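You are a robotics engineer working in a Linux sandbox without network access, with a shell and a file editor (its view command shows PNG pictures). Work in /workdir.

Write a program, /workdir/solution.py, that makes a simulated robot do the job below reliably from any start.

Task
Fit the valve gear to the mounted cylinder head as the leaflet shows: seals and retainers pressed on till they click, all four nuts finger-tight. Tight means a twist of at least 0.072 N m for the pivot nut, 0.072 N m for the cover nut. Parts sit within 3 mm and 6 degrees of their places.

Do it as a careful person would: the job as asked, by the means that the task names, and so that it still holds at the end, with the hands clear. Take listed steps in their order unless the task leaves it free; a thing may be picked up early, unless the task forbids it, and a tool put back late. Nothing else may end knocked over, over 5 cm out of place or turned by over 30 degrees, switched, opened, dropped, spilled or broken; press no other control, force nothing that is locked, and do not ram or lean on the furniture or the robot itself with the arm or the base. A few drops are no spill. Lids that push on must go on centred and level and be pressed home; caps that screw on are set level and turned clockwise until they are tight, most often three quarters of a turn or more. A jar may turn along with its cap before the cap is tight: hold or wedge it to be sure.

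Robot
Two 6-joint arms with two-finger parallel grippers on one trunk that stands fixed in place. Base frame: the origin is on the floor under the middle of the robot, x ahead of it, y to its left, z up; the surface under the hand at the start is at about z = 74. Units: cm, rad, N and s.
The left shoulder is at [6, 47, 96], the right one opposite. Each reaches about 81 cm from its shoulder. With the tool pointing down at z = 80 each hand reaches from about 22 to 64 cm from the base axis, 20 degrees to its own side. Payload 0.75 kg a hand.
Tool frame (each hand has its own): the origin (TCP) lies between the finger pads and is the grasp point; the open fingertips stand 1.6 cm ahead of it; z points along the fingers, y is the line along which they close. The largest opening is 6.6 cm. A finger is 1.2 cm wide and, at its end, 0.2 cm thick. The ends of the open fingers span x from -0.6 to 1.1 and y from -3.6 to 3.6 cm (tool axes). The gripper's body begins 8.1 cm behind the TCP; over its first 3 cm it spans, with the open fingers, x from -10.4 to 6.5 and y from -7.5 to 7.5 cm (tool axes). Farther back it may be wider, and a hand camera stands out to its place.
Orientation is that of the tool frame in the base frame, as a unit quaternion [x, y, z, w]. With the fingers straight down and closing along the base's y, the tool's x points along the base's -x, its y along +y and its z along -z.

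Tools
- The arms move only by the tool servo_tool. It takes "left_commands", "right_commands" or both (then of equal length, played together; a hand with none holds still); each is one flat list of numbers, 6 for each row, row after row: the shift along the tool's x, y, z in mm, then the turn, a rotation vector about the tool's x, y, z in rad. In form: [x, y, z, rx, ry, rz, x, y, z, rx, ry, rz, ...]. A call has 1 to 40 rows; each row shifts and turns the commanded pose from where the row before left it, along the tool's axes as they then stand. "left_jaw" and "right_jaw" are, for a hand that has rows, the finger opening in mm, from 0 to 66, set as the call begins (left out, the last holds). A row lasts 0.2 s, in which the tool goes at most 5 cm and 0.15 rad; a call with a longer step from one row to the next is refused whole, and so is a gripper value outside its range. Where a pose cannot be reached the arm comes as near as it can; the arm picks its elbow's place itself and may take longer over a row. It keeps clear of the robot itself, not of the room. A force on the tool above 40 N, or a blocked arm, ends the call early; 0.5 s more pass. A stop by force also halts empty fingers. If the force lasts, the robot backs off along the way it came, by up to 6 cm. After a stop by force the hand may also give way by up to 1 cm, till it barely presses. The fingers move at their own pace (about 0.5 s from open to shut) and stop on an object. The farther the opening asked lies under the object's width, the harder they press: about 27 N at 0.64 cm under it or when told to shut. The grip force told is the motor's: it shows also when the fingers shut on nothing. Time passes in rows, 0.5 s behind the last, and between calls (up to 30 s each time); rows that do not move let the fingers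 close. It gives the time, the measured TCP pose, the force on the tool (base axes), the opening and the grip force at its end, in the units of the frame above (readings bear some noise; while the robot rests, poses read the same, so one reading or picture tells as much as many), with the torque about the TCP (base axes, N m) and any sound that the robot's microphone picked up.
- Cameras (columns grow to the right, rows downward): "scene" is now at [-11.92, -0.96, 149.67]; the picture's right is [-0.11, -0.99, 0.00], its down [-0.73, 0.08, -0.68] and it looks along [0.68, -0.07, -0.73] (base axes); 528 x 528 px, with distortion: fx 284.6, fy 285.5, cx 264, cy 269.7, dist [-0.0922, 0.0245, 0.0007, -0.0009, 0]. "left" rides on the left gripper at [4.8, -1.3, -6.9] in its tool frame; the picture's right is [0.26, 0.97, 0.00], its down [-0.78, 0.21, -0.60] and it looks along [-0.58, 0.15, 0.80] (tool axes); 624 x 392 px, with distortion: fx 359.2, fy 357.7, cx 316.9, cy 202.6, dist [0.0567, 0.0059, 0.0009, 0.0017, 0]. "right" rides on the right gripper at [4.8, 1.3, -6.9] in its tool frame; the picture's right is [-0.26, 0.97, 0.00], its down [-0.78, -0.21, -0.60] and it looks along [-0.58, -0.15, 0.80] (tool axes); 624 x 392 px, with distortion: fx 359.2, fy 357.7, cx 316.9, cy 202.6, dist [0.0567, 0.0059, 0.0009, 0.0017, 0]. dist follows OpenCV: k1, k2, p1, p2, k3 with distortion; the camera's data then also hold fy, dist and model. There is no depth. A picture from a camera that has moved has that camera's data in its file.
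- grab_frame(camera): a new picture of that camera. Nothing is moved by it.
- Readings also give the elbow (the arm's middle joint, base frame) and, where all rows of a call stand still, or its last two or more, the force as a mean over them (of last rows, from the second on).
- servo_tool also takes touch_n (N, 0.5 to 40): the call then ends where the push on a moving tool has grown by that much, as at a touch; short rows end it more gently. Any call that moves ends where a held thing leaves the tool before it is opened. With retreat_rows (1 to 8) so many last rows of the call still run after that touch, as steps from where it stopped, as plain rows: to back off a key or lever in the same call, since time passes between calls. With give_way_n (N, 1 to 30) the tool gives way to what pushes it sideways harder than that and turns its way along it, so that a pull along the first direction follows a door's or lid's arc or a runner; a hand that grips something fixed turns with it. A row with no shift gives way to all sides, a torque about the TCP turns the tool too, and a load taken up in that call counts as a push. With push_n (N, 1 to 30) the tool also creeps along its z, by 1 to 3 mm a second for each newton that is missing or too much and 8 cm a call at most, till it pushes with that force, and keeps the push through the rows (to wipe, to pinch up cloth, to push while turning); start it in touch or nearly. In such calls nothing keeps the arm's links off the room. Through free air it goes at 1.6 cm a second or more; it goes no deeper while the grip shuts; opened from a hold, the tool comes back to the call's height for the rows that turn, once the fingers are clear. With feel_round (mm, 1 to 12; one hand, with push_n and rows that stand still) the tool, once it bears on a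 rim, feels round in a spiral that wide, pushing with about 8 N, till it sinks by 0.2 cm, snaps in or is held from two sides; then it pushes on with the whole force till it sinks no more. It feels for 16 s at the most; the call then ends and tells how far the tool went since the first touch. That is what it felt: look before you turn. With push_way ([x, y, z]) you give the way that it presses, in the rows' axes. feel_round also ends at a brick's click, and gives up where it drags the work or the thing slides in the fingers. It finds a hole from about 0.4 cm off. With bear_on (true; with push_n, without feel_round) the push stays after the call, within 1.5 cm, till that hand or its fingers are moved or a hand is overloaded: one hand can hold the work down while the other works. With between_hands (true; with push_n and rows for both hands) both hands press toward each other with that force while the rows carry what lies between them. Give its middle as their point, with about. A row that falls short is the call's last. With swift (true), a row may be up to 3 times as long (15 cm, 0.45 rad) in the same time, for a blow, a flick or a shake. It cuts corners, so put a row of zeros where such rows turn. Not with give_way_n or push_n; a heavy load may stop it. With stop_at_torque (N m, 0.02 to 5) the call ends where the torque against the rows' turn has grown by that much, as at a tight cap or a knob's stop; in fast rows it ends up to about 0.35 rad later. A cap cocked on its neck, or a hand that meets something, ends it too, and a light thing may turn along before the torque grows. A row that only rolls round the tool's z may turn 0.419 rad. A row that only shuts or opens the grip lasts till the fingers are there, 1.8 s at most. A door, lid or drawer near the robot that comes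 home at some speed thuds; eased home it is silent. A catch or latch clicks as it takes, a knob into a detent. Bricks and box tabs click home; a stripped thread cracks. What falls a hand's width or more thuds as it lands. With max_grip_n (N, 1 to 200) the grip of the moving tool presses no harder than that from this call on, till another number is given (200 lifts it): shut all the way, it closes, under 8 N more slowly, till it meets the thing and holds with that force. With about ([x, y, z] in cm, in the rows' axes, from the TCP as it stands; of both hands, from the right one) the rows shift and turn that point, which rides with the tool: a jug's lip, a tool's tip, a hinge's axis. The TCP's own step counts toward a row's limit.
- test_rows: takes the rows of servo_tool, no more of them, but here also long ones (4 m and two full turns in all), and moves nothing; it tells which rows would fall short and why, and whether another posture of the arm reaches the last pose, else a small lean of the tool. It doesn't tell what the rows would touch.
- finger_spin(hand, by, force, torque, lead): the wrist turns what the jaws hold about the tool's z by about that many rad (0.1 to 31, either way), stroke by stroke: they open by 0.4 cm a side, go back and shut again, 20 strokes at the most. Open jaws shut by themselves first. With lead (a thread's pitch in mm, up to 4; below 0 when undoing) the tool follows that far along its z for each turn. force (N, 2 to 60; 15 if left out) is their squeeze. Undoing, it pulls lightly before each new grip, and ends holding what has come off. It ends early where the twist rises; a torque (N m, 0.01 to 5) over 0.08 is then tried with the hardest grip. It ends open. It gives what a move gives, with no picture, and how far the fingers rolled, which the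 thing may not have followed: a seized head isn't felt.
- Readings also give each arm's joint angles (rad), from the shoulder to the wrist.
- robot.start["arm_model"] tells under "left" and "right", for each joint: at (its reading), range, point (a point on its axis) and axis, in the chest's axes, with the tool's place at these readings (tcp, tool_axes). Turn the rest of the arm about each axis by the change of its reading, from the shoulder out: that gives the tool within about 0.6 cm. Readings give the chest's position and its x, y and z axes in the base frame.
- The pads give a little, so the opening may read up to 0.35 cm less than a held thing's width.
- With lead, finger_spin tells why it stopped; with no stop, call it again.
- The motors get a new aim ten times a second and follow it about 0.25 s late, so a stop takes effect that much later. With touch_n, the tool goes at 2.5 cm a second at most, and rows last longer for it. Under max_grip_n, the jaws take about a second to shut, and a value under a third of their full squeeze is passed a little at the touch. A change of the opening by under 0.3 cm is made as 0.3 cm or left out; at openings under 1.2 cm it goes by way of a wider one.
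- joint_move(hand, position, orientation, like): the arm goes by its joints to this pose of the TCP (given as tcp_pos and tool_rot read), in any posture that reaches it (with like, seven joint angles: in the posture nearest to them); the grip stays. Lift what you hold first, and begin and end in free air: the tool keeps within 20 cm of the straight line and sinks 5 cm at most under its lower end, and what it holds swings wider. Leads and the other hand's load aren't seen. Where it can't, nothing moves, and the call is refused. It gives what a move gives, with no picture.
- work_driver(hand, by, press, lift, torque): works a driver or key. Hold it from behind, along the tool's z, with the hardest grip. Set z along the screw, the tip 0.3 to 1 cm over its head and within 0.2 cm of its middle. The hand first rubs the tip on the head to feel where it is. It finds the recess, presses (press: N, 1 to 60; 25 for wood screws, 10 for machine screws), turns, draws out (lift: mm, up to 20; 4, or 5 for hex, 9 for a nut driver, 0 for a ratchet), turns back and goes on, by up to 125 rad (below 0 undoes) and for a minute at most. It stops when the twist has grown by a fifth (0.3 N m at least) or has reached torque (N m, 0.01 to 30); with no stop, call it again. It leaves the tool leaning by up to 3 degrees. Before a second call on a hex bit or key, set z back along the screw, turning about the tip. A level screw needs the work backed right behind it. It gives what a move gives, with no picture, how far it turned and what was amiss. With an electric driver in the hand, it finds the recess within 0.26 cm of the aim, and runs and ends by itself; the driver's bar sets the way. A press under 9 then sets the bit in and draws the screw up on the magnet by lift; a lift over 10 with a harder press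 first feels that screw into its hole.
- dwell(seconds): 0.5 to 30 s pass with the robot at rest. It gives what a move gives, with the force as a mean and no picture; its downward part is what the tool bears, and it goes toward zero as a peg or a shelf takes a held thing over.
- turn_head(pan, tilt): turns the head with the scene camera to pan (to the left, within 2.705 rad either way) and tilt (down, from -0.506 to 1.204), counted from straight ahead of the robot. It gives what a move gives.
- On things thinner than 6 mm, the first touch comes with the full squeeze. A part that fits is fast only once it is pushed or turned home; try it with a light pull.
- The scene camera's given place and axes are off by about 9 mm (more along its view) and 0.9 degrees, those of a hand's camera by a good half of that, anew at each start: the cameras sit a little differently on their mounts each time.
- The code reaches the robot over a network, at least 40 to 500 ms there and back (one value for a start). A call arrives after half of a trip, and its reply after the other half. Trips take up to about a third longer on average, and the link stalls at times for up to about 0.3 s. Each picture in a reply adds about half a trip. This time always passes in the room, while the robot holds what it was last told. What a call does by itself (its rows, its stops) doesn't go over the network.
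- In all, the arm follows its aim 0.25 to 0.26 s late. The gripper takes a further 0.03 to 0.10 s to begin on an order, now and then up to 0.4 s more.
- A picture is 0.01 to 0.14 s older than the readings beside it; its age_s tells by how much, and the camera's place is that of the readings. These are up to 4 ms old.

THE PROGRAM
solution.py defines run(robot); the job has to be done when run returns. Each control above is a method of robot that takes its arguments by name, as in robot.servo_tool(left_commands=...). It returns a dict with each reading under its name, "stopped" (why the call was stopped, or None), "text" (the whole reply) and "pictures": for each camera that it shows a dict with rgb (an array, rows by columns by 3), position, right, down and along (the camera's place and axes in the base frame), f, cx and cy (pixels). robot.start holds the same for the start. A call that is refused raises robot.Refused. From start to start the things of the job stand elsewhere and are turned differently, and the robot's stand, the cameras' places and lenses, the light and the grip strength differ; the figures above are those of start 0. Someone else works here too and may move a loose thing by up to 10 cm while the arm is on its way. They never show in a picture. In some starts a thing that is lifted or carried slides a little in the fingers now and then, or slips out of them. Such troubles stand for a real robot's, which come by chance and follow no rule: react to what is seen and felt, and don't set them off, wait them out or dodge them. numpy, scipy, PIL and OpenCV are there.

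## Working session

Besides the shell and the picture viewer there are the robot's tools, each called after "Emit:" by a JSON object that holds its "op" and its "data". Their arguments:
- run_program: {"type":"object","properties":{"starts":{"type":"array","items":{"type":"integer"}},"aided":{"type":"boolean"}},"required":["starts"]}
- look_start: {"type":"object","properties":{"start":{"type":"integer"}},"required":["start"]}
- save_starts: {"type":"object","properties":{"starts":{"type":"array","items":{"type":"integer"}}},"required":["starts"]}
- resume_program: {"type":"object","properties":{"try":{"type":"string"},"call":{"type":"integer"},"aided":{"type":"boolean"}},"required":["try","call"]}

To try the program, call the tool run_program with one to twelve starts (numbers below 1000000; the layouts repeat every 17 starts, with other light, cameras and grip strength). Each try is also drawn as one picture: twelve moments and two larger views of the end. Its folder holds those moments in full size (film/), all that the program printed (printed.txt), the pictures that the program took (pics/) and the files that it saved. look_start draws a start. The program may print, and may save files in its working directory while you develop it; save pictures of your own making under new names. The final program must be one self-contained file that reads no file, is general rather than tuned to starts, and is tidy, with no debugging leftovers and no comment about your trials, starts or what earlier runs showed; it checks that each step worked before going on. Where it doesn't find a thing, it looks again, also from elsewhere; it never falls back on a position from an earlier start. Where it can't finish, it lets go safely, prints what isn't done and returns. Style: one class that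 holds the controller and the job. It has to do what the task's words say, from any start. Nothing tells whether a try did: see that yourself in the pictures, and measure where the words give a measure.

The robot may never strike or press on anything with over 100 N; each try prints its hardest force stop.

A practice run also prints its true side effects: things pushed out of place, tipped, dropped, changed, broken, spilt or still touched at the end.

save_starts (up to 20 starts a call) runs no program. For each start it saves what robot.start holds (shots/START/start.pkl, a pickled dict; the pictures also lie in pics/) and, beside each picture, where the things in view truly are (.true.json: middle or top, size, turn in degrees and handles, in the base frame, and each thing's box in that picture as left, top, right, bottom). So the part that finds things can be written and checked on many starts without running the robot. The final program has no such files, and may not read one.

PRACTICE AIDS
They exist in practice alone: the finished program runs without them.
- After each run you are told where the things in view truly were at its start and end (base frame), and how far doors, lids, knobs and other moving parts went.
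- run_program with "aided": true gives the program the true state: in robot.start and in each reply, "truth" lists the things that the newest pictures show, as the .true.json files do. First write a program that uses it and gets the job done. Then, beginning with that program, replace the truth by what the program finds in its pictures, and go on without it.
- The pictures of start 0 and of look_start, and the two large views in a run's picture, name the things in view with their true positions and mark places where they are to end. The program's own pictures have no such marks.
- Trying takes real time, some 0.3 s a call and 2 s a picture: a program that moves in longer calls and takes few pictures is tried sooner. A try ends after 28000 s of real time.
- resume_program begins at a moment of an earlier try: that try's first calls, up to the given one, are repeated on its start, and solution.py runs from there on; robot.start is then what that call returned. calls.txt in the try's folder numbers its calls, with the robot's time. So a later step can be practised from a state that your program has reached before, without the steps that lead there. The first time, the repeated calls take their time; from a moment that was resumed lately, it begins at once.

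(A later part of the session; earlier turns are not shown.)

```bash
cd /workdir; cat src/h_act.py
```

```text
    # ---------------------------------------------------------------- taking and leaving

    def aim_at(self, arm, point, distance, heading, tilt, over):
        """The tool's pose at which its camera has the point at this distance, just past the fingertips."""
        axes = tool_axes(heading, tilt, over)
        way = axes @ arm.mount[:3, :3] @ unit(np.array([0, 0.12, 1]))
        return pose(point - way * distance - axes @ arm.mount[:3, 3], axes=axes)

    def widest(self, tool, width, thing):
        """The widest useful opening that keeps the fingers off the neighbours."""
        spares = (2.4, 1.8, 1.3)
        return width + next((spare for spare in spares if self.clearance(tool, width + spare, thing) > 0.6), 0.9)

    def locate(self, arm, thing, around=0.0):
        """Sights a thing from close by, a rod with its stand, and also what stands so far around it."""
        view, target = self.look(arm), thing.base or thing
        in_view = sees(view, apply(target.pose, self.clouds[target.name][::7]), self.blockers(view, target)).mean() > 0.25
        if not self.sight(view, target, 0.65 * usual_score(target.name)) and in_view:
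            self.lose(target, False)
            self.tried = None
            raise Trouble(f"the {thing.name} is no longer where it was")
        for other in self.things:
            apart = norm((other.pose - thing.pose)[:2, 3]) - other.form.radius
            if other is not target and not other.base and other.name != "leaflet" and apart < around:
                self.sight(view, other, 0.8 * usual_score(other.name))

    def pick(self, thing, plan):
        """Closes in on a thing by sight, takes it and lifts it."""
        arm, hold = plan.arm, plan.hold
        grip = inv(thing.pose) @ plan.start @ hold.take

        def grasp(rise=0.0):
            return shifted(thing.pose @ grip, (rise + self.dip_of(thing.pose @ grip, hold.span)) * UP)

        self.travel(arm, self.stand_off(arm, grasp(), thing), max(hold.span + 2, 3.5))
        self.locate(arm, thing, 4 + thing.form.radius)
        aside = step_between(self.tool(arm), grasp())
        if norm(aside[3:]) > 12 * DEG or self.reach_cost(arm, thing, thing.pose, grip, hold.span, 0.06) == math.inf:
            raise Trouble(f"the {thing.name} lies otherwise than it seemed from afar")
        self.slide(arm, grasp(1.3), opening=self.widest(grasp(), hold.span, thing))
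        self.locate(arm, thing)
        self.slide(arm, grasp(0.4), speed=0.6)
        self.settle(arm, grasp(), 0.09, 0.09, tries=7)
        self.shut(arm, SQUEEZE.get(thing.name, 200))
        self.note("gripped", thing.name, arm.opening, arm.squeeze)
        if abs(arm.opening - hold.width) > 0.4:
            self.grip(arm, hold.span + 0.9)
            if not thing.seat:
                self.lose(thing, True)
            raise Trouble(f"the fingers missed the {thing.name}")
        self.forget(thing)
        tool, tip = self.tool(arm), pose([0, 0, 1.4])
        slip = np.kron(np.eye(2), tool[:3, :3].T) @ step_between(tool @ tip, thing.pose @ grip @ tip) * [1, 0, 1, 0, 1, 0]
        arm.holds = Record(thing=thing, hold=hold, place=nudged(tip, slip) @ inv(tip) @ inv(hold.place))
        self.slide(arm, shifted(tool, self.rise_of(thing) * UP), speed=0.7, free=False)

    def back_off(self, arm, rise=1.5):
        """Draws the empty hand up and back from where it worked."""
        tool, best = self.tool(arm), (-math.inf, None)
        for up, back in ((rise + 1, 3), (rise + 3, 0), (1, rise + 3), (rise + 1, 1), (0, rise + 2), (1, 1)):
            goal = shifted(tool, up * UP - back * tool[:3, 2])
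            path = self.line(arm, [goal])
            if path is not None:
                room = min(self.clearance(blend(tool, goal, share), arm.opening, limit=0.6) for share in (0.2, 0.4, 0.7, 1))
                best = max(best, (room + 0.01 * (up + back), path), key=lambda row: row[0])
        self.glide(arm, best[1] or [arm.q - [0, 0.06, 0, 0, 0, 0]], 1.2, free=False)

    def let_go(self, arm, spare=0.7):
        held, arm.holds = arm.holds, None
        self.grip(arm, held.hold.width + spare)

    def set_down(self, arm, place):
        """Stands the held thing on the table, a rod in its stand."""
        held = arm.holds
        if held.thing.name == "rod":
            hole = min(self.free_holes(), key=lambda hole: norm((hole.base.pose @ hole.place - place)[:2, 3]))
            return self.put_on(arm, hole, place)

        def goal(rise):
            tool = shifted(place, rise * UP) @ inv(held.place)
            return shifted(tool, self.dip_of(tool, held.hold.width) * UP)

        self.travel(arm, goal(2.0))
        self.look(arm)
        self.slide(arm, goal(0.4), speed=0.6)
        self.slide(arm, goal(-0.1), speed=0.2, free=False)
        self.let_go(arm, 0.9)
        self.things.append(self.new_thing(held.thing.name, place, 0.5))
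        self.back_off(arm)

    def put_aside(self, arm):
        """Leaves the held thing on a free place, as upright as the way it lies in the fingers allows."""
        self.look(arm)
        thing, grip, width = arm.holds.thing, inv(arm.holds.place), arm.holds.hold.width
        rows = [(strain + 0.03 * norm((place - thing.pose)[:2, 3]), place) for turns in self.free_poses(thing)
                for strain, place in self.choices(arm, grip, turns, rise=2.0)[:3]]
        _, place = self.cheapest(sorted(rows, key=lambda row: row[0])[:60],
                                 lambda at: self.reach_cost(arm, thing, at, grip, width, -0.3))
        if place is not None:
            return self.set_down(arm, place)
        _, tool = self.plan_release(arm, thing, grip, width, self.free_places(thing, 8))
        self.travel(arm, None if tool is None else shifted(tool, 2 * UP))
        self.slide(arm, tool, speed=0.4)
        self.let_go(arm, 1.2)
        thing.pose = tool @ inv(grip)
        self.lose(thing, True)
        self.slide(arm, shifted(tool, -2.5 * tool[:3, 2]), speed=0.5, free=False)
        self.back_off(arm)

    def shove(self, thing, push):
        """Pushes a part a little way over the bench and finds it again."""
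        arm, was = push.arm, middle_of(thing)
        if push.rod:
            self.pick(push.rod, push)
        self.travel(arm, shifted(push.place @ push.grip, 3.5 * UP), None if arm.holds else 3.5)
        self.locate(arm, thing, 3)
        grip = pose(0.25 * UP) @ inv(arm.holds.place) if arm.holds else push.grip
        start = shifted(push.place @ grip, (middle_of(thing) - was) * [1, 1, 0])
        self.slide(arm, shifted(start, 1.5 * UP), speed=0.5, opening=None if arm.holds else 0.0, pause=4)
        self.slide(arm, shifted(start, 0.3 * UP), speed=0.3, free=False)
        self.settle(arm, start, 0.12, 0.1, inv(grip)[:3, 3], free=False)
        ran = self.slide(arm, shifted(start, push.shift), speed=0.3, free=False)
        end = shifted(self.tool(arm), -0.6 * unit(push.shift))
        thing.pose = shifted(thing.pose, (end - start)[:3, 3] * [1, 1, 0])
        self.lose(thing, thing.name == "spring" or has_toppled(thing))
        self.slide(arm, end, shifted(end, 3.5 * UP), speed=0.5, free=False)
        if not ran:
            self.shunned[arm.name, "push"] += 1
            raise Trouble(f"the hand met something while pushing the {thing.name}")
        self.seek(thing.name)

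    # ------------------------------------------------------------------------- fitting

    @staticmethod
    def goal(arm, z, aside=(0, 0), yaw=0.0):
        """The tool's pose at which the held part stands over its seat at this height."""
        held = arm.holds
        return held.frame @ shifted(held.seated, [*aside, z - held.seated[2, 3]]) @ pose(yaw=yaw) @ inv(held.place)

    def height(self, arm):
        return (inv(arm.holds.frame) @ self.tool(arm) @ arm.holds.place)[2, 3]

    def take_aim(self, arm):
        view = self.look(arm)
        if not view.shows_load:
            raise Trouble(f"the {arm.holds.thing.name} does not show between the fingers")
        arm.holds.frame = self.pose_in(view, arm.holds.base)

    def leave_on(self, spot, offset):
        """Notes that a seat now has a part, which has this pose in its base's frame."""
        self.forget(spot.part)
        spot.part = self.new_thing(spot.name, spot.base.pose @ offset)
        spot.part.seat, spot.part.base, spot.part.offset = spot if spot.base is self.head else None, spot.base, offset
        self.things.append(spot.part)

    def pass_gate(self, arm, spot, gate):
        """Eases the held part past a stud's tip, a step or a hole's rim; tells whether it went."""
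        tight, depth = gate != spot.entry, 0.55 + 2 * spot.sway
        for attempt in range(8):
            aside = level(attempt * 2.4)[:2] * max(0.06, 0.6 * spot.sway) * math.sqrt(max(attempt - 1, 0))
            self.slide(arm, self.goal(arm, gate + 0.4, aside), speed=0.5, free=not tight)
            self.settle(arm, self.goal(arm, gate + 0.3, aside), 0.06, 0.25, arm.holds.place[:3, 3], tries=3, free=False)
            self.state(arm, "over %.2f" % gate)
            if spot.sway:
                self.wiggle(arm, self.goal(arm, gate - 0.6, aside), spot.sway, 8)
            elif attempt or tight:
                self.wiggle(arm, self.goal(arm, gate - 0.25, aside), 0.09, 4)
            else:
                self.slide(arm, self.goal(arm, gate - 0.15, aside), speed=0.15, free=False)
            self.slide(arm, self.goal(arm, gate - depth, aside), speed=0.15, free=False)
            self.take_aim(arm)
            self.state(arm, "past")
            if self.height(arm) < gate - 0.6 * depth:
                return True
            self.slide(arm, self.goal(arm, gate + 0.6), speed=0.5, free=False)
            self.take_aim(arm)
        return False

    def bring_over(self, arm, spot, end):
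        """Carries the held part to just above what leads it to its seat."""
        held = arm.holds
        held.base, held.frame, held.seated = spot.base, spot.base.pose, inv(spot.base.pose) @ end
        self.travel(arm, self.goal(arm, spot.entry + 1.3))
        self.take_aim(arm)
        self.slide(arm, self.goal(arm, spot.entry + 0.7), speed=0.6)
        self.take_aim(arm)

    def put_on(self, arm, spot, end):
        """Leads the held part down to its seat, or as near to it as the fingers can go, and lets go."""
        held = arm.holds
        self.bring_over(arm, spot, end)
        lowest = self.depth_for(spot.base.pose @ held.seated, inv(held.place), held.hold.width - 0.2, spot)[0]
        if lowest > spot.gates[-1]:
            raise Trouble(f"the {spot.name} has shifted too far in the fingers")
        lowest = min(lowest, spot.gates[-1] - 0.55)
        self.sounds.clear()
        for gate in spot.gates:
            if not self.pass_gate(arm, spot, gate):
                raise Trouble(f"the {spot.name} does not go on")
        while self.height(arm) > lowest + 0.25:
            was = self.height(arm)
            self.slide(arm, self.goal(arm, max(was - 1.0, lowest)), speed=0.25, free=False)
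            self.state(arm, "down")
            if was - self.height(arm) < 0.4 * min(was - lowest, 1.0):
                break
        self.let_go(arm)
        self.leave_on(spot, held.seated)
        self.back_off(arm, 1.5 if spot.name in PRESSED else 3)
        if spot.name in PRESSED:
            self.press(spot)

    def press(self, spot):
        """Presses a part down with both fingertips, harder and harder, till it clicks."""
        arm, axes = self.plan_press(spot)
        self.travel(arm, pressing_pose(spot, self.head.pose, axes, spot.entry + 1.2), 2.6)
        head = self.pose_in(self.look(arm), self.head)
        top = pressing_pose(spot, head, axes, spot.place[2, 3])
        self.slide(arm, pressing_pose(spot, head, axes, spot.entry + 0.5), speed=0.6, opening=PRESSED[spot.name][1], pause=4)
        self.slide(arm, shifted(top, 0.7 * UP), speed=0.3, free=False)
        self.settle(arm, shifted(top, 0.5 * UP), 0.07, 0.3, tries=3, free=False)
        self.slide(arm, top, speed=0.2, free=False)
        for force in (6, 12, 18, 24, 30 + 4 * min(spot.efforts, 2)):
            if self.clicked() or not self.slide(arm, top, push=-force * UP):
                break
            self.note("    press", force, step_between(top, self.tool(arm))[:3] * 10, arm.force, arm.opening)
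        spot.done, spot.efforts = self.clicked(), spot.efforts + 1
        self.slide(arm, shifted(top, 0.5 * UP), speed=0.3, free=False)
        self.slide(arm, pressing_pose(spot, head, axes, spot.entry + 0.3), speed=0.6, free=False)
        self.back_off(arm, 2)

    def clicked(self):
        return "snap" in self.sounds or "click" in self.sounds

    # ---------------------------------------------------------------------------- nuts

    def start_nut(self, arm, spot, end):
        """Sets the held nut on its stud and turns it till the thread holds it against a light pull."""
        held = arm.holds
        self.bring_over(arm, spot, end)
        for attempt in range(8):
            aside = level(attempt * 2.4)[:2] * 0.06 * math.sqrt(max(attempt - 1, 0))
            self.slide(arm, self.goal(arm, spot.entry + 0.4, aside), speed=0.5)
            self.settle(arm, self.goal(arm, spot.entry + 0.3, aside), 0.05, 0.25, held.place[:3, 3], tries=4, free=False)
            self.wiggle(arm, self.goal(arm, spot.leave - 0.2, aside), 0.07 if attempt else 0.03, 3)
            self.state(arm, "on")
            self.slide(arm, *(self.goal(arm, spot.leave - 0.25, aside, -angle * DEG) for angle in range(10, 61, 10)),
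                       speed=2.5, free=False)
            self.state(arm, "turned")
            self.slide(arm, self.goal(arm, spot.leave + 0.6, aside, -60 * DEG), speed=0.15, free=False)
            self.take_aim(arm)
            self.state(arm, "pulled")
            if self.height(arm) < spot.leave + 0.27:
                self.slide(arm, self.goal(arm, spot.leave, aside, -60 * DEG), speed=0.3, free=False)
                self.let_go(arm, 0.9)
                self.leave_on(spot, shifted(held.seated, (spot.leave - spot.place[2, 3]) * UP) @ pose(yaw=-60 * DEG))
                self.back_off(arm, 1.0)
                return
            self.slide(arm, *(self.goal(arm, spot.entry + 0.8, yaw=-angle * DEG) for angle in range(60, -1, -10)), speed=3)
            self.take_aim(arm)
        raise Trouble(f"the {spot.name} does not take the thread")

    def tighten(self, spot):
        """Turns a started nut stroke by stroke, till it stands still and its corners force a firm grip apart."""
        nut, (*_, flats, width, _) = spot.part, grips_of(spot.name)[0]
        plan = self.plan_strokes(spot, width)
        arm, head, z, trim, misses = plan.arm, self.head.pose, nut.offset[2, 3], 0.0, 0
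        self.note("STROKES", arm.name, np.degrees([plan.tilt, plan.first, plan.last]), plan.over)

        def at(heading, rise=0.0):
            return shifted(stroke_pose(spot, head, z, heading, plan.tilt, plan.over), (trim + rise) * UP)

        def swing_to(heading, **options):
            now = plan.first + wrap(yaw_of(self.tool(arm) @ inv(at(plan.first))) + 1) - 1
            headings = np.linspace(now, heading, int(abs(heading - now) / (8 * DEG)) + 2)[1:]
            self.slide(arm, *map(at, headings), speed=4, free=False, **options)
            return arm.opening

        first, doubtful = plan.first - (plan.first - yaw_of(nut.pose) - flats + 5 * DEG) % (60 * DEG) + 5 * DEG, False
        self.travel(arm, at(first, 1.8), width + 1.1)
        head = self.pose_in(self.look(arm), self.head)
        self.slide(arm, at(first, 0.3), speed=0.5)
        for stroke in range(70):
            self.settle(arm, at(first), 0.12, 0.17, turned=3 * DEG, tries=4, free=False)
            stops = [first - angle * DEG for angle in ((2, 15, 30, 45) if doubtful else (25,))]
            stops = [heading for heading in stops if heading > plan.last] + [plan.last]
            widths = [swing_to(stops[0], opening=0, pause=6, max_grip_n=24 if doubtful else 16), *map(swing_to, stops[1:])]
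            self.grip(arm, width + 1.0, 2)
            if doubtful or max(widths) > width + 0.03 or min(widths) < width - 0.3 or stroke % 6 == 0:
                self.note("   stroke", stroke, np.array(widths), z, trim, arm.force)
            if min(widths) < width - 0.3 or max(widths) > width + 0.28:
                trim, misses = trim + (0.1 if min(widths) > width - 0.3 else -0.1), misses + 1
                if abs(trim) > 0.45 or misses > 12:
                    raise Trouble(f"the fingers keep missing the {spot.name}")
            elif doubtful and np.max(widths - np.minimum.accumulate(widths)) > 0.07:
                spot.efforts += 1
                break
            else:
                doubtful = max(widths) > width + 0.03
                z = max(z - PITCH * (first - plan.last) / (2 * math.pi), spot.place[2, 3])
            first = plan.first
            swing_to(first)
        self.leave_on(spot, shifted(nut.offset, (z - nut.offset[2, 3]) * UP))
        self.slide(arm, at(plan.last, 1.2), speed=0.6, free=False)
        self.back_off(arm, 1)

    # ------------------------------------------------------------------------- checking

    def side_views(self, thing):
        """Rows of (free arm, tool pose) from which a thing's height shows, the best first."""
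        point, rows = middle_of(thing), []
        point[2] = apply(thing.pose, thing.form.corners)[:, 2].max() - 0.5
        for arm, swerve, tilt, distance in itertools.product(self.arms, np.arange(-1.2, 1.3, 0.4), (5, 20), (16, 21)):
            heading = bearing(point - arm.links.shoulder) + swerve
            tool = self.aim_at(arm, point, distance + thing.form.radius, heading, tilt * DEG, 0)
            if not arm.holds and self.strain(arm, tool) < 3 and self.clearance(tool, 6.6) >= 1.5:
                view = Record(**{**vars(arm.view), "pose": tool @ arm.mount, "held": [(fingers_form(6.6), inv(arm.mount))]})
                edge = outline(view, thing.form, thing.pose, self.blockers(view, thing))
                turning = np.abs(self.joints_for(arm, tool) - arm.q).max()
                rows.append((edge.weights @ np.abs(edge.jacobian[:, 2]) * (0.3 if arm.parked else 1 - 0.1 * turning), arm, tool))
        chosen = []
        for _, arm, tool in sorted(rows, key=lambda row: -row[0]):
            if all(norm(step_between(tool, other)[3:]) > 0.7 for _, other in chosen):
                chosen.append((arm, tool))
        return chosen

    def inspect(self, spot):
        """Looks at a seat from the side; its part's pose in the head's frame, seated or caught higher up, or None."""
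        thing, best = spot.part, None
        seated = pose(spot.place[:3, 3], yaw_of(thing.offset))
        spread = [0.1, 0.1, 0.15, 0.05, 0.05, 0.1 if PERIOD[spot.name] else 0.001]
        for count, (arm, tool) in enumerate(self.side_views(thing)[:3]):
            self.travel(arm, tool, 6.6)
            view = self.look(arm)
            head, others = self.pose_in(view, self.head), self.blockers(view, thing)
            self.read_colours(view)
            fits = [fit(view, thing.form, head @ seated @ pose(rise * UP, yaw), spread, others, reach=4, tries=8)
                    for rise in np.arange(0, spot.entry + 0.3 - spot.place[2, 3], 0.3)
                    for yaw in (np.arange(4) * 15 * DEG if "nut" in spot.name else (0,))]
            for found in fits:
                found.offset = inv(head) @ found.pose
                found.sure = found.score * self.tinted(view, spot.name, found.pose, others)
                found.sure += 0.05 * self.is_seated(spot, found.offset)
            found = max(fits, key=lambda f: f.sure)
            self.inspected(view, spot, head, fits, found)
            best = found if best is None or found.sure > best.sure else best
            if best.sure > (0.55 if self.is_seated(spot, best.offset) or count or "nut" in spot.name else 0.9):
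                break
        return best.offset if best and best.sure > 0.35 else None

    def tinted(self, view, name, place, others):
        """Up to 1, how well the pixels in which a part should show have its tint."""
        if name not in LOOKS or LOOKS[name][0] == "steel":
            return 1.0
        points = apply(place, self.clouds[name][::3])
        u, v = np.round(project(view, points[sees(view, points, [(self.forms[name], place), *others])])).astype(int).T
        return min(0.4 + swell(view.tints[LOOKS[name][0]], 1)[v, u].sum() / (len(u) + 1) / LOOKS[name][1], 1.0)

    @staticmethod
    def is_seated(spot, offset):
        miss = step_between(spot.place, offset)
        turned = abs(wrap(yaw_of(offset), spot.period)) if spot.period else 0
        return bool(norm(miss[:2]) < 0.25 and abs(miss[2]) < 0.3 and lean_of(offset) < 5.5 * DEG and turned < 4.5 * DEG)
```

```bash
cd /workdir; cat src/i_find.py src/j_job.py
```

```text
    # ------------------------------------------------------------------------- finding

    def spot_in_scene(self, view, name, places, spread, reach):
        """The best fit of a big thing in the scene camera's picture, from these first guesses."""
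        form, fits = self.forms[name], []
        for start in sweep(view, form, places, reach, keep=12):
            foot = on_plane(view, project(view, apply(start, form.centre)), TABLE + form.centre[2])
            guess = pose(foot - about_z(yaw_of(start)) @ form.centre, yaw_of(start))
            fits.append(fit(view, form, guess, spread, reach=5))
        return max(fits, key=lambda f: f.score * min(f.length, 100))

    def find_head(self):
        """Finds the cylinder head, and the leaflet behind it, with the scene camera."""
        for pan, tilt, yaws in ((None, None, 20), (0, 0.85, 60), (0.35, 0.9, 180), (-0.35, 0.9, 180)):
            if pan is not None:
                self.call("turn_head", pan=pan, tilt=tilt)
            view = view_of(self.robot.grab_frame(camera="scene")["pictures"]["scene"], upright=False)
            places = [pose([x, y, TABLE], yaw * DEG) for x in (36, 48, 60) for y in range(-36, 37, 12)
                      for yaw in range(-yaws, yaws + 1, 20)]
            found = self.spot_in_scene(view, "head", places, [1.5, 1.5, 1.0, 0.02, 0.02, 0.2], 26)
            if found.score > 0.6:
                break
        else:
            raise Trouble("the cylinder head is not in sight")
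        place = pose([*found.pose[:2, 3], TABLE], yaw_of(found.pose))
        view.pose = place @ inv(found.pose) @ view.pose
        places = [place @ pose([x, y, 0], yaw * DEG) for x in (22, 30) for y in (-12, 0, 12) for yaw in range(-20, 21, 4)]
        board = self.spot_in_scene(view, "leaflet", places, [2.0, 2.0, 0.3, 0.01, 0.01, 0.1], 24)
        self.head = self.new_thing("head", place)
        self.seats = assembly(self.head)
        self.things = [self.head] + [self.new_thing("leaflet", board.pose)] * (board.score > 0.55)
        self.note("head", place[:2, 3], found.score, "leaflet", board.pose[:2, 3], board.score)

    def learn_arm(self, arm):
        """Looks at the head from several sides, to find the camera's mount and what the arm's readings miss."""
        middle, views = apply(self.head.pose, 9 * UP), []
        radial = bearing(middle - arm.links.shoulder)
        for distance, swerve, tilt, over, opening in ((34, 0, 10, 0, 6.6), (26, -0.5, 38, 1, 4.5), (22, 0.6, 35, 1, 6.6),
                                                      (24, 0.5, 15, 0, 6.6), (24, -0.4, 20, 0, 3.5), (28, 0.9, 30, 1, 5.5),
                                                      (28, 0.2, 25, 0, 2.5)):
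            goals = [self.aim_at(arm, middle, distance + more * (1 - over) / 2, radial + swerve * arm.side,
                                 (tilt + more) * DEG, over) for more in range(0, 40, 4)]
            goal = next((goal for goal in goals if self.strain(arm, goal) < 3), None)
            if goal is not None:
                self.travel(arm, goal, opening)
                views.append(self.look(arm))
            if len(views) >= 4 and self.find_mount(arm, views):
                break
        else:
            raise Trouble(f"the {arm.name} camera does not show the fingers")
        for least in (0.6, 0.5):
            views = [view for view in views if not self.sight(view, self.head, least)]
        if not any(s.arm is arm for s in self.sightings):
            raise Trouble(f"the {arm.name} camera does not show the head")

    def coverage(self, view):
        """How well a view shows each spot of the table."""
        spots = self.table.reshape(-1, 3)
        tall = [(thing.form, thing.pose) for thing in self.things if thing.name in ("head", "cover", "stand", "leaflet")]
        clear = cv2.erode(sees(view, spots, margin=0.1).reshape(self.table.shape[:2]).astype(np.uint8), np.ones((3, 3)))
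        seen = clear.ravel() > 0
        seen[seen] = sees(Record(**{**vars(view), "held": []}), spots[seen], tall)
        return seen * np.clip((42 - np.linalg.norm(spots - view.pose[:3, 3], axis=1)) / 12, 0, 1)

    def list_lookouts(self):
        """Lays a grid over the table and lists the poses from which the hands can overlook it."""
        self.table = apply(self.head.pose, [[(x, y, 0.5) for y in range(-40, 41, 2)] for x in range(-26, 19, 2)])
        self.lookouts = []
        for arm in self.arms:
            view = Record(**{**vars(arm.view), "held": [(fingers_form(6.6), inv(arm.mount))]})
            for point, swerve, (tilt, over) in itertools.product(self.table[2::4, 2::4].reshape(-1, 3), (-0.8, 0, 0.8),
                                                                 ((35, 1), (50, 1), (0, 0))):
                tool = self.aim_at(arm, point, 29, bearing(point - arm.links.shoulder) + swerve, tilt * DEG, over)
                if self.strain(arm, tool) < 2 and tool[0, 3] > 20 and self.clearance(tool, 6.6, limit=3.0) >= 3.0:
                    view.pose = tool @ arm.mount
                    self.lookouts.append(Record(arm=arm, tool=tool, shows=self.coverage(view), used=0))

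    def explore(self, interest, enough, looks):
        """Looks, so many times at most, where there is most of interest left to see, till that is enough."""
        for _ in range(looks):
            if enough(interest):
                break
            self.lookouts.sort(key=lambda out: -out.shows @ interest * 0.4 ** out.used * (1 - 0.35 * out.arm.parked))
            lookout = next(out for out in self.lookouts if self.room(out.arm, out.tool, 6.6) >= 1.5)
            lookout.used += 1
            self.travel(lookout.arm, lookout.tool, None if lookout.arm.holds else 6.6)
            view = self.look(lookout.arm)
            for thing in self.scan(view):
                if self.wanted()[thing.name]:
                    self.examine(thing)
            interest = interest * (1 - 0.85 * self.coverage(view))
            self.note("explored", lookout.arm.name, interest.sum(), dict(self.wanted()))

    def read_colours(self, view):
        """Adds to a view its tints, and the pixels in which the bench, or what lies on it, can be seen."""
        view.open = view.valid & ~np.any([mask_of(view, form, view.pose @ place, 0.08) for form, place in view.held], 0)
        for thing in self.things:
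            if thing.name in ("head", "leaflet", "stand") or thing.base:
                view.open &= ~mask_of(view, thing.form, thing.pose, 0.3)
        spots = np.round(project(view, self.table[3:-2].reshape(-1, 3))).astype(int)
        spots = spots[np.all((spots >= 0) & (spots < view.size), 1)]
        spots = spots[view.open[spots[:, 1], spots[:, 0]]]
        samples = view.smooth[spots[:, 1], spots[:, 0]]
        for room in (2.5, 1.0):
            green, blue, _ = hues_of(samples, view.arm.bench)
            wooden = (np.abs(green) < 0.06 * room) & (np.abs(blue) < 0.15 * room)
            if wooden.sum() >= 15:
                view.arm.bench = np.median(samples[wooden], 0)
        view.tints = tints_of(view, view.arm.bench)

    def proposals(self, view, name, free):
        """The places on the bench round which there is enough of a thing's tint."""
        form, (tint, share, _) = self.forms[name], LOOKS[name]
        gap = 0.08 + form.radius / 14
        grid = apply(self.head.pose, np.stack(np.meshgrid(np.arange(-27, 19, gap), np.arange(-44, 44, gap), form.centre[2]), -1)[:, :, 0])
        pixels = project(view, grid).astype(np.float32)
        density = cv2.remap((view.tints[tint] & free).astype(np.float32), pixels[..., 0], pixels[..., 1], cv2.INTER_LINEAR)
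        density = cv2.GaussianBlur(density, (0, 0), 0.6 * form.radius / gap)
        least = share * (0.06 if name in ("gasket", "sticks", "rod") else 0.2)
        peaks = np.argwhere((density == cv2.dilate(density, np.ones((11, 11)))) & (density > least))
        peaks = peaks[np.argsort(-density[peaks[:, 0], peaks[:, 1]])[:8]]
        return [grid[row, column] * [1, 1, 0] + TABLE * UP for row, column in peaks]

    def judge(self, view, name, found, free):
        """Adds to a fit how sure it is: enough of the thing shows, it has its tints, and the bench lies round it."""
        form, (tint, share, usual) = self.forms[name], LOOKS[name]
        whole, corners = mask_of(view, form, found.pose, -0.04), project(view, apply(found.pose, form.corners))
        inner, ring = whole & free, swell(whole, 6) & ~swell(whole, 3) & free
        shown = np.all((corners > 0) & (corners < view.size), 1).mean() * inner.sum() / (whole.sum() + 1)
        tinted = view.tints[tint][inner].sum() / (inner.sum() + 1) / share
        alone = view.tints["bench"][ring].sum() / (ring.sum() + 1)
        found.name, found.mask, found.shown, found.tinted, found.alone = name, inner, shown, tinted, alone
        found.sure = found.score / usual * min(tinted, 1) * min(alone / 0.65, 1) * min(shown / 0.5, 0.6 + 0.4 * shown)
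        if lean_of(found.pose) > 1:
            found.sure *= min(alone / 0.8, 1) * min(shown / 0.85, 1)
        for index, tint in MARKS.get(name, ()):
            mark = mask_of(view, shape(form.solids[index:index + 1]), found.pose, -0.04) & free
            found.sure *= min(0.75 + 0.8 * view.tints[tint][mark].sum() / (mark.sum() + 10), 1)
        return found

    def detect(self, view, name, stance, point, free, others):
        """The best fit of a thing that lies in this stance near a point of the bench, with how sure it is."""
        form, height = self.forms[name], apply(stance, self.forms[name].centre)[2]
        period = PERIOD[name] if abs(stance[2, 2]) > 0.99 else 2 * math.pi
        places = [pose(point, yaw) @ stance for yaw in np.arange(0, period or 0.1, min(15 * DEG, 1.0 / form.radius))]
        reach = (0.4 + 0.5 * form.radius) * view.f / norm(point - view.pose[:3, 3])
        spread = np.maximum(self.new_thing(name, stance, 1.0).spread, [0, 0, 0.25, 0.015, 0.015, 0])
        best = Record(name=name, sure=0.0)
        for start in sweep(view, form, places, reach, others, keep=2 + len(places) // 6):
            middle = on_plane(view, project(view, apply(start, form.centre)), TABLE + height)
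            guess = pose(middle - height * UP, yaw_of(start @ inv(stance))) @ stance
            found = fit(view, form, guess, spread, others, reach=5, tries=12)
            found.rest = pose([*apply(found.pose, form.centre)[:2], TABLE], yaw_of(found.pose @ inv(stance))) @ stance
            best = max(best, self.judge(view, name, found, free), key=lambda f: f.sure)
        return best

    def detect_all(self, view, names):
        """The things of these kinds that a view shows on the bench."""
        self.read_colours(view)
        hull = cv2.convexHull(np.argwhere(~swell(~(view.tints["bench"] & view.open), 4))[:, ::-1].astype(np.int32))
        if hull is None:
            return []
        free = view.open & (cv2.fillConvexPoly(np.zeros(view.open.shape, np.uint8), hull, 1) > 0)
        others, finds, unknown = [(self.head.form, self.head.pose)], [], self.unknown_in(view) if self.dropped else None
        for group in (BIG, SMALL):
            trials = [(name, stance, free & unknown if lean_of(stance) > 1 else free) for name in group if name in names
                      for stance in stances_of(name, self.forms[name], name in self.dropped and self.wanted()[name] > 0)]
            rivals = [self.detect(view, name, stance, point, pixels, others) for name, stance, pixels in trials
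                      for point in self.proposals(view, name, pixels)]
            for found in sorted(rivals, key=lambda f: -f.sure - 0.1 * (f.name in ("plate", "rocker"))):
                if found.sure > 0.55 and (found.mask & free).sum() > 0.6 * found.mask.sum():
                    free = free & ~swell(found.mask, 2)
                    others.append((self.forms[found.name], found.pose))
                    finds.append(found)
        return finds

    def unknown_in(self, view):
        """The pixels that show neither a finger nor any known thing."""
        fingers = shape(fingers_form(round(view.opening, 1), True).solids[:-4], 3.0)
        masks = [mask_of(view, thing.form, thing.pose, 0.8 if thing.base or thing.name == "leaflet" else 0.15)
                 for thing in self.things if thing.sure > SURE]
        return view.open & ~np.any([*masks, mask_of(view, fingers, self.tool(view.arm, view.q), 0.2)], 0)

    def cup_shows(self, view, place):
        """How well a rocker's brass cap and the steel collar under it show where this pose puts them."""
        form, agree = self.forms["rocker"], []
        for solids, brass in (((1, 4), True), ((5,), False)):
            points = apply(place, cloud_of(shape([form.solids[k] for k in solids]), 0.12))
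            u, v = np.round(project(view, points[sees(view, points, [(form, place)])])).astype(int).T
            agree += list(view.tints["brass"][v, u] == brass)
        return np.mean([0.5, *agree])

    def weigh_stances(self, view, thing):
        """The best fit of a part in each way that it can lie, with the weight that a view gives to it."""
        self.read_colours(view)
        name, others, middle = thing.name, self.blockers(view, thing), middle_of(thing) * [1, 1, 0] + TABLE * UP
        free = self.unknown_in(view)
        points = [middle] + [point for point in self.proposals(view, name, free) if norm(point - middle) < 2.0][:1]
        finds = [max((self.detect(view, name, stance, point, free, others) for point in points), key=lambda f: f.sure)
                 for stance in stances_of(name, thing.form, True)]
        region = swell(np.any([found.mask for found in finds if found.sure] + [~free & free], 0), 2) & free
        for found in finds:
            found.weight = found.sure and found.sure * explained(view, outline(view, thing.form, found.pose, others), region)
            if name == "rocker" and found.sure:
                found.weight *= 0.4 + self.cup_shows(view, found.pose)
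        return finds

    def examine(self, thing):
        """Looks from two sides at what may be a toppled part, and notes it as it lies."""
        if any(name == thing.name and norm(point - middle_of(thing)) < 2.0 for name, point in self.barren):
            return
        rounds = []
        for arm, tool in self.side_views(thing)[:2]:
            self.travel(arm, tool, 6.6)
            view = self.look(arm)
            self.sight(view, self.head, 0.55)
            rounds.append(self.weigh_stances(view, thing))
        best = (0.0, None) if rounds else (1.0, thing)
        for finds in zip(*rounds):
            middles = [apply(found.rest, thing.form.centre) for found in finds if found.sure]
            found = max(finds, key=lambda f: f.sure)
            if found.sure > SURE - 0.04:
                weight = sum(f.weight for f in finds) / (1 + norm(middles[0] - middles[-1]) ** 2)
                best = max(best, (weight, found), key=lambda row: row[0])
        self.note("   examined", thing.name, middle_of(thing), *[np.array([(f.sure, f.weight) for f in finds]).ravel() for finds in zip(*rounds)], best[1] and lean_of(best[1].rest) / DEG, self.true_near(thing.name, thing.pose))
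        if best[1] is None:
            self.barren.append((thing.name, middle_of(thing)))
        else:
            self.admit(self.new_thing(thing.name, best[1].rest, 0.5, max(best[1].sure, thing.sure)))

    def strays(self):
        """The things that lie on the bench by themselves."""
        return [thing for thing in self.things if thing.name in LOOKS and not thing.seat and not thing.base]

    def loose(self, name):
        return [thing for thing in self.things if thing.name == name and not thing.seat and thing.sure > SURE]

    def needed(self):
        return collections.Counter(spot.name for spot in self.seats if not spot.part)

    def wanted(self):
        """How many parts of each kind are still to be found."""
        held = collections.Counter(arm.holds.thing.name for arm in self.arms if arm.holds)
        return self.needed() - held - collections.Counter({name: len(self.loose(name)) for name in self.needed()})

    def clash(self, first, second):
        """Whether two things cannot both be where they are believed to be."""
        apart = norm((middle_of(first) - middle_of(second))[:2])
        if first.name == second.name and (first.name in BIG or apart < 1.1):
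            return True
        return ({first.name, second.name} != {"gasket", "sticks"}
                and gap_to(first.form, apply(inv(first.pose) @ second.pose, self.clouds[second.name])) < -0.05)

    def admit(self, new):
        """Adds a thing to the list, unless a surer one is in its way."""
        rivals = [thing for thing in self.strays() if self.clash(new, thing)]
        if all(new.sure > rival.sure for rival in rivals):
            for rival in rivals:
                self.forget(rival)
            self.things.append(self.new_thing("stand", new.pose, 0.7) if new.name == "rack" and new.sure > SURE else new)

    def scan(self, view):
        """Brings the list of things on the bench up to date with a view; returns the finds that need a closer look."""
        self.sight(view, self.head, 0.55)
        names, rods, doubtful = [*self.needed(), "sticks"], self.wanted()["rod"], []
        if rods and not any(thing.name == "stand" for thing in self.things):
            names, self.forms["rack"] = names + ["rack"], stand_form((2, -2)[:rods])
        finds = [self.new_thing(found.name, found.rest, 0.7, found.sure) for found in self.detect_all(view, names)]
        self.note("   finds", [(t.name, round(float(t.sure), 2), round(lean_of(t.pose) / DEG)) for t in finds])
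        for thing in self.strays():
            points = apply(thing.pose, thing.form.corners)
            plain = sees(view, points, self.blockers(view, thing), 0.3).all() and norm(points[0] - view.pose[:3, 3]) < 38
            found = any(new.name == thing.name and norm(middle_of(new) - middle_of(thing)) < 1.2 for new in finds)
            if plain and not found and not has_toppled(thing):
                thing.sure *= 0.7
                if thing.sure < 0.5:
                    self.forget(thing)
        for new in finds:
            if new.name not in self.dropped or new.name not in TOPPLED:
                self.admit(new)
            elif new.sure > SURE - 0.07 and not any(self.clash(new, thing) for thing in self.loose(new.name)):
                doubtful.append(new)
        self.find_rods(view)
        return doubtful

    def find_rods(self, view):
        """Notes the rods that a view shows in the stand."""
        for hole in self.free_holes():
            place = hole.base.pose @ hole.place
            found = fit(view, self.forms["rod"], place, [0.2, 0.2, 0.2, 0.02, 0.02, 0.001], [(self.forms["stand"], hole.base.pose)])
            if self.wanted()["rod"]:
                self.note("   rod in stand", found.score, found.length)
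                if found.score > 0.5 and found.length > 12:
                    self.leave_on(hole, hole.place)

    def survey(self):
        spots = self.table[..., 0].size
        self.explore(np.ones(spots), lambda interest: not self.wanted() and interest.sum() < 0.2 * spots, 22)

    def seek(self, name):
        """Looks for what has gone astray, first round where it was lost, then all over the bench."""
        spots = self.table.reshape(-1, 3)
        if self.lost_at is not None:
            interest = np.exp(-np.sum((spots - self.lost_at)[:, :2] ** 2, 1) / 150) + 0.02
            self.lost_at = None
            self.explore(interest, lambda _: not self.wanted(), 6)
        self.explore(np.ones(len(spots)), lambda _: self.loose(name), 14)
        if not self.loose(name):
            self.dropped.add(name)
            raise Trouble(f"the {name} is nowhere to be seen")

    def get_ready(self):
        for arm in self.arms:
            self.sync(arm, arm.q)
        for arm in self.arms:
            self.park(arm)
        self.find_head()
        for arm in self.arms:
            self.learn_arm(arm)
        self.list_lookouts()

    # -------------------------------------------------------------------------- the work

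    def carry(self, thing, spot, plan):
        self.show_plan(plan, thing)
        self.tried = (plan.arm.name, plan.hold.kind)
        self.pick(thing, plan)
        if plan.end is None:
            self.put_aside(plan.arm)
        elif not plan.final:
            self.set_down(plan.arm, plan.end)
        elif "nut" in spot.name:
            self.start_nut(plan.arm, spot, plan.end)
        else:
            self.put_on(plan.arm, spot, plan.end)

    def free_up(self, thing, spot):
        """Pushes a part over the bench till a hand can take it; tells whether there was a way to."""
        name, pushes = thing.name, 0
        while pushes < 8 and not self.within_reach(thing, spot, thing.pose):
            push = self.plan_shove(thing, spot)
            if push is None:
                break
            self.note("SHOVE", name, thing.pose[:2, 3], push.shift, push.arm.name, "rod" if push.load else "fingers", 180 - lean_of(push.grip) / DEG, push.grip[2, 0] > 0)
            self.shove(thing, push)
            thing, pushes = min(self.loose(name), key=lambda other: norm(middle_of(other) - middle_of(thing))), pushes + 1
        for arm in self.arms:
            if arm.holds:
                self.put_aside(arm)
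        return pushes > 0

    def look_ahead(self):
        """While a rod is still free to push with, brings the small parts for the later steps within reach."""
        self.tried = "look ahead"
        for name in ("rocker", "pivot nut", "cover nut") * (self.shunned[self.tried] < 3):
            for thing in self.loose(name):
                if thing in self.things:
                    self.free_up(thing, [spot for spot in self.seats if spot.name == name][-1])

    def fetch(self, spot):
        """Takes a part from the bench a step on toward its seat."""
        self.seek(spot.name)
        if spot.name == "rod":
            self.look_ahead()
        things = sorted(self.loose(spot.name), key=lambda thing: -thing.sure)[:self.needed()[spot.name]]
        for thing in sorted(things, key=lambda thing: -thing.pose[1, 3] * spot.place[1, 3]):
            plan = self.plan_carry(thing, spot)
            if plan:
                return self.carry(thing, spot, plan)
        if not any(self.free_up(thing, spot) for thing in things):
            raise Trouble(f"no hand can take the {spot.name}")

    def check(self, spot):
        """Inspects the part on a seat, and does what is still needed to get it home."""
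        offset = self.inspect(spot)
        if offset is None:
            self.lose(spot.part, True)
            raise Trouble(f"the {spot.name} is not on its seat")
        self.leave_on(spot, offset)
        if self.is_seated(spot, offset) and spot.efforts >= ("nut" in spot.name) + 2 * (spot.name in PRESSED):
            spot.done = True
        elif "nut" in spot.name:
            self.tighten(spot)
        elif spot.name in PRESSED:
            self.press(spot)
        else:
            spot.part.base, spot.part.spread = None, np.array([0.3, 0.3, 0.3, 0.06, 0.06, spot.part.spread[5]])
            plan = self.plan_carry(spot.part, spot)
            if plan is None:
                raise Trouble(f"the {spot.name} is caught where no hand can take it")
            self.carry(spot.part, spot, plan)

    def recover(self, spot):
        """After a setback, frees the hands: what is still held goes back on the bench."""
        for arm in (arm for arm in self.arms if not arm.parked):
            held = arm.holds
            self.call("dwell", seconds=1.0)
            if held:
                offset = inv(self.head.pose) @ self.tool(arm) @ held.place
                over_seat = norm((offset - spot.place)[:2, 3]) < 1.2
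                if arm.opening > 0.4 * held.hold.width:
                    rise = (spot.entry + 1.3 if over_seat else 3.4) - offset[2, 3]
                    self.slide(arm, shifted(self.tool(arm), max(rise, 0.1) * UP), speed=0.5, free=False)
                    self.put_aside(arm)
                    continue
                arm.holds, held.thing.pose = None, self.head.pose @ offset
                self.lose(held.thing, True)
                if over_seat:
                    self.leave_on(spot, pose(spot.place[:3, 3], yaw_of(offset)))
            elif arm.squeeze > 3 and arm.opening > 0.2:
                self.grip(arm, arm.opening + 0.9)
            if self.clearance(self.tool(arm), arm.opening) < 1.5 or self.tool(arm)[2, 3] < TABLE + 5:
                self.back_off(arm)

    def install(self, spot):
        """Gets a part home on its seat, meeting whatever goes wrong on the way."""
        self.shunned.clear()
        upset = False
        for _ in range(24):
            try:
                self.tried = None
                (self.recover if upset else self.check if spot.part else self.fetch)(spot)
                upset = False
            except Trouble as trouble:
                print(f"{trouble}; trying again")
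                self.note("TROUBLE", trouble)
                self.shunned[self.tried] += 1
                upset = True
            if spot.done and not upset:
                return
        raise Trouble(f"the {spot.name} could not be fitted")

    def work(self):
        self.get_ready()
        self.survey()
        for spot in self.seats:
            self.install(spot)
        for arm in self.arms:
            self.park(arm)
```

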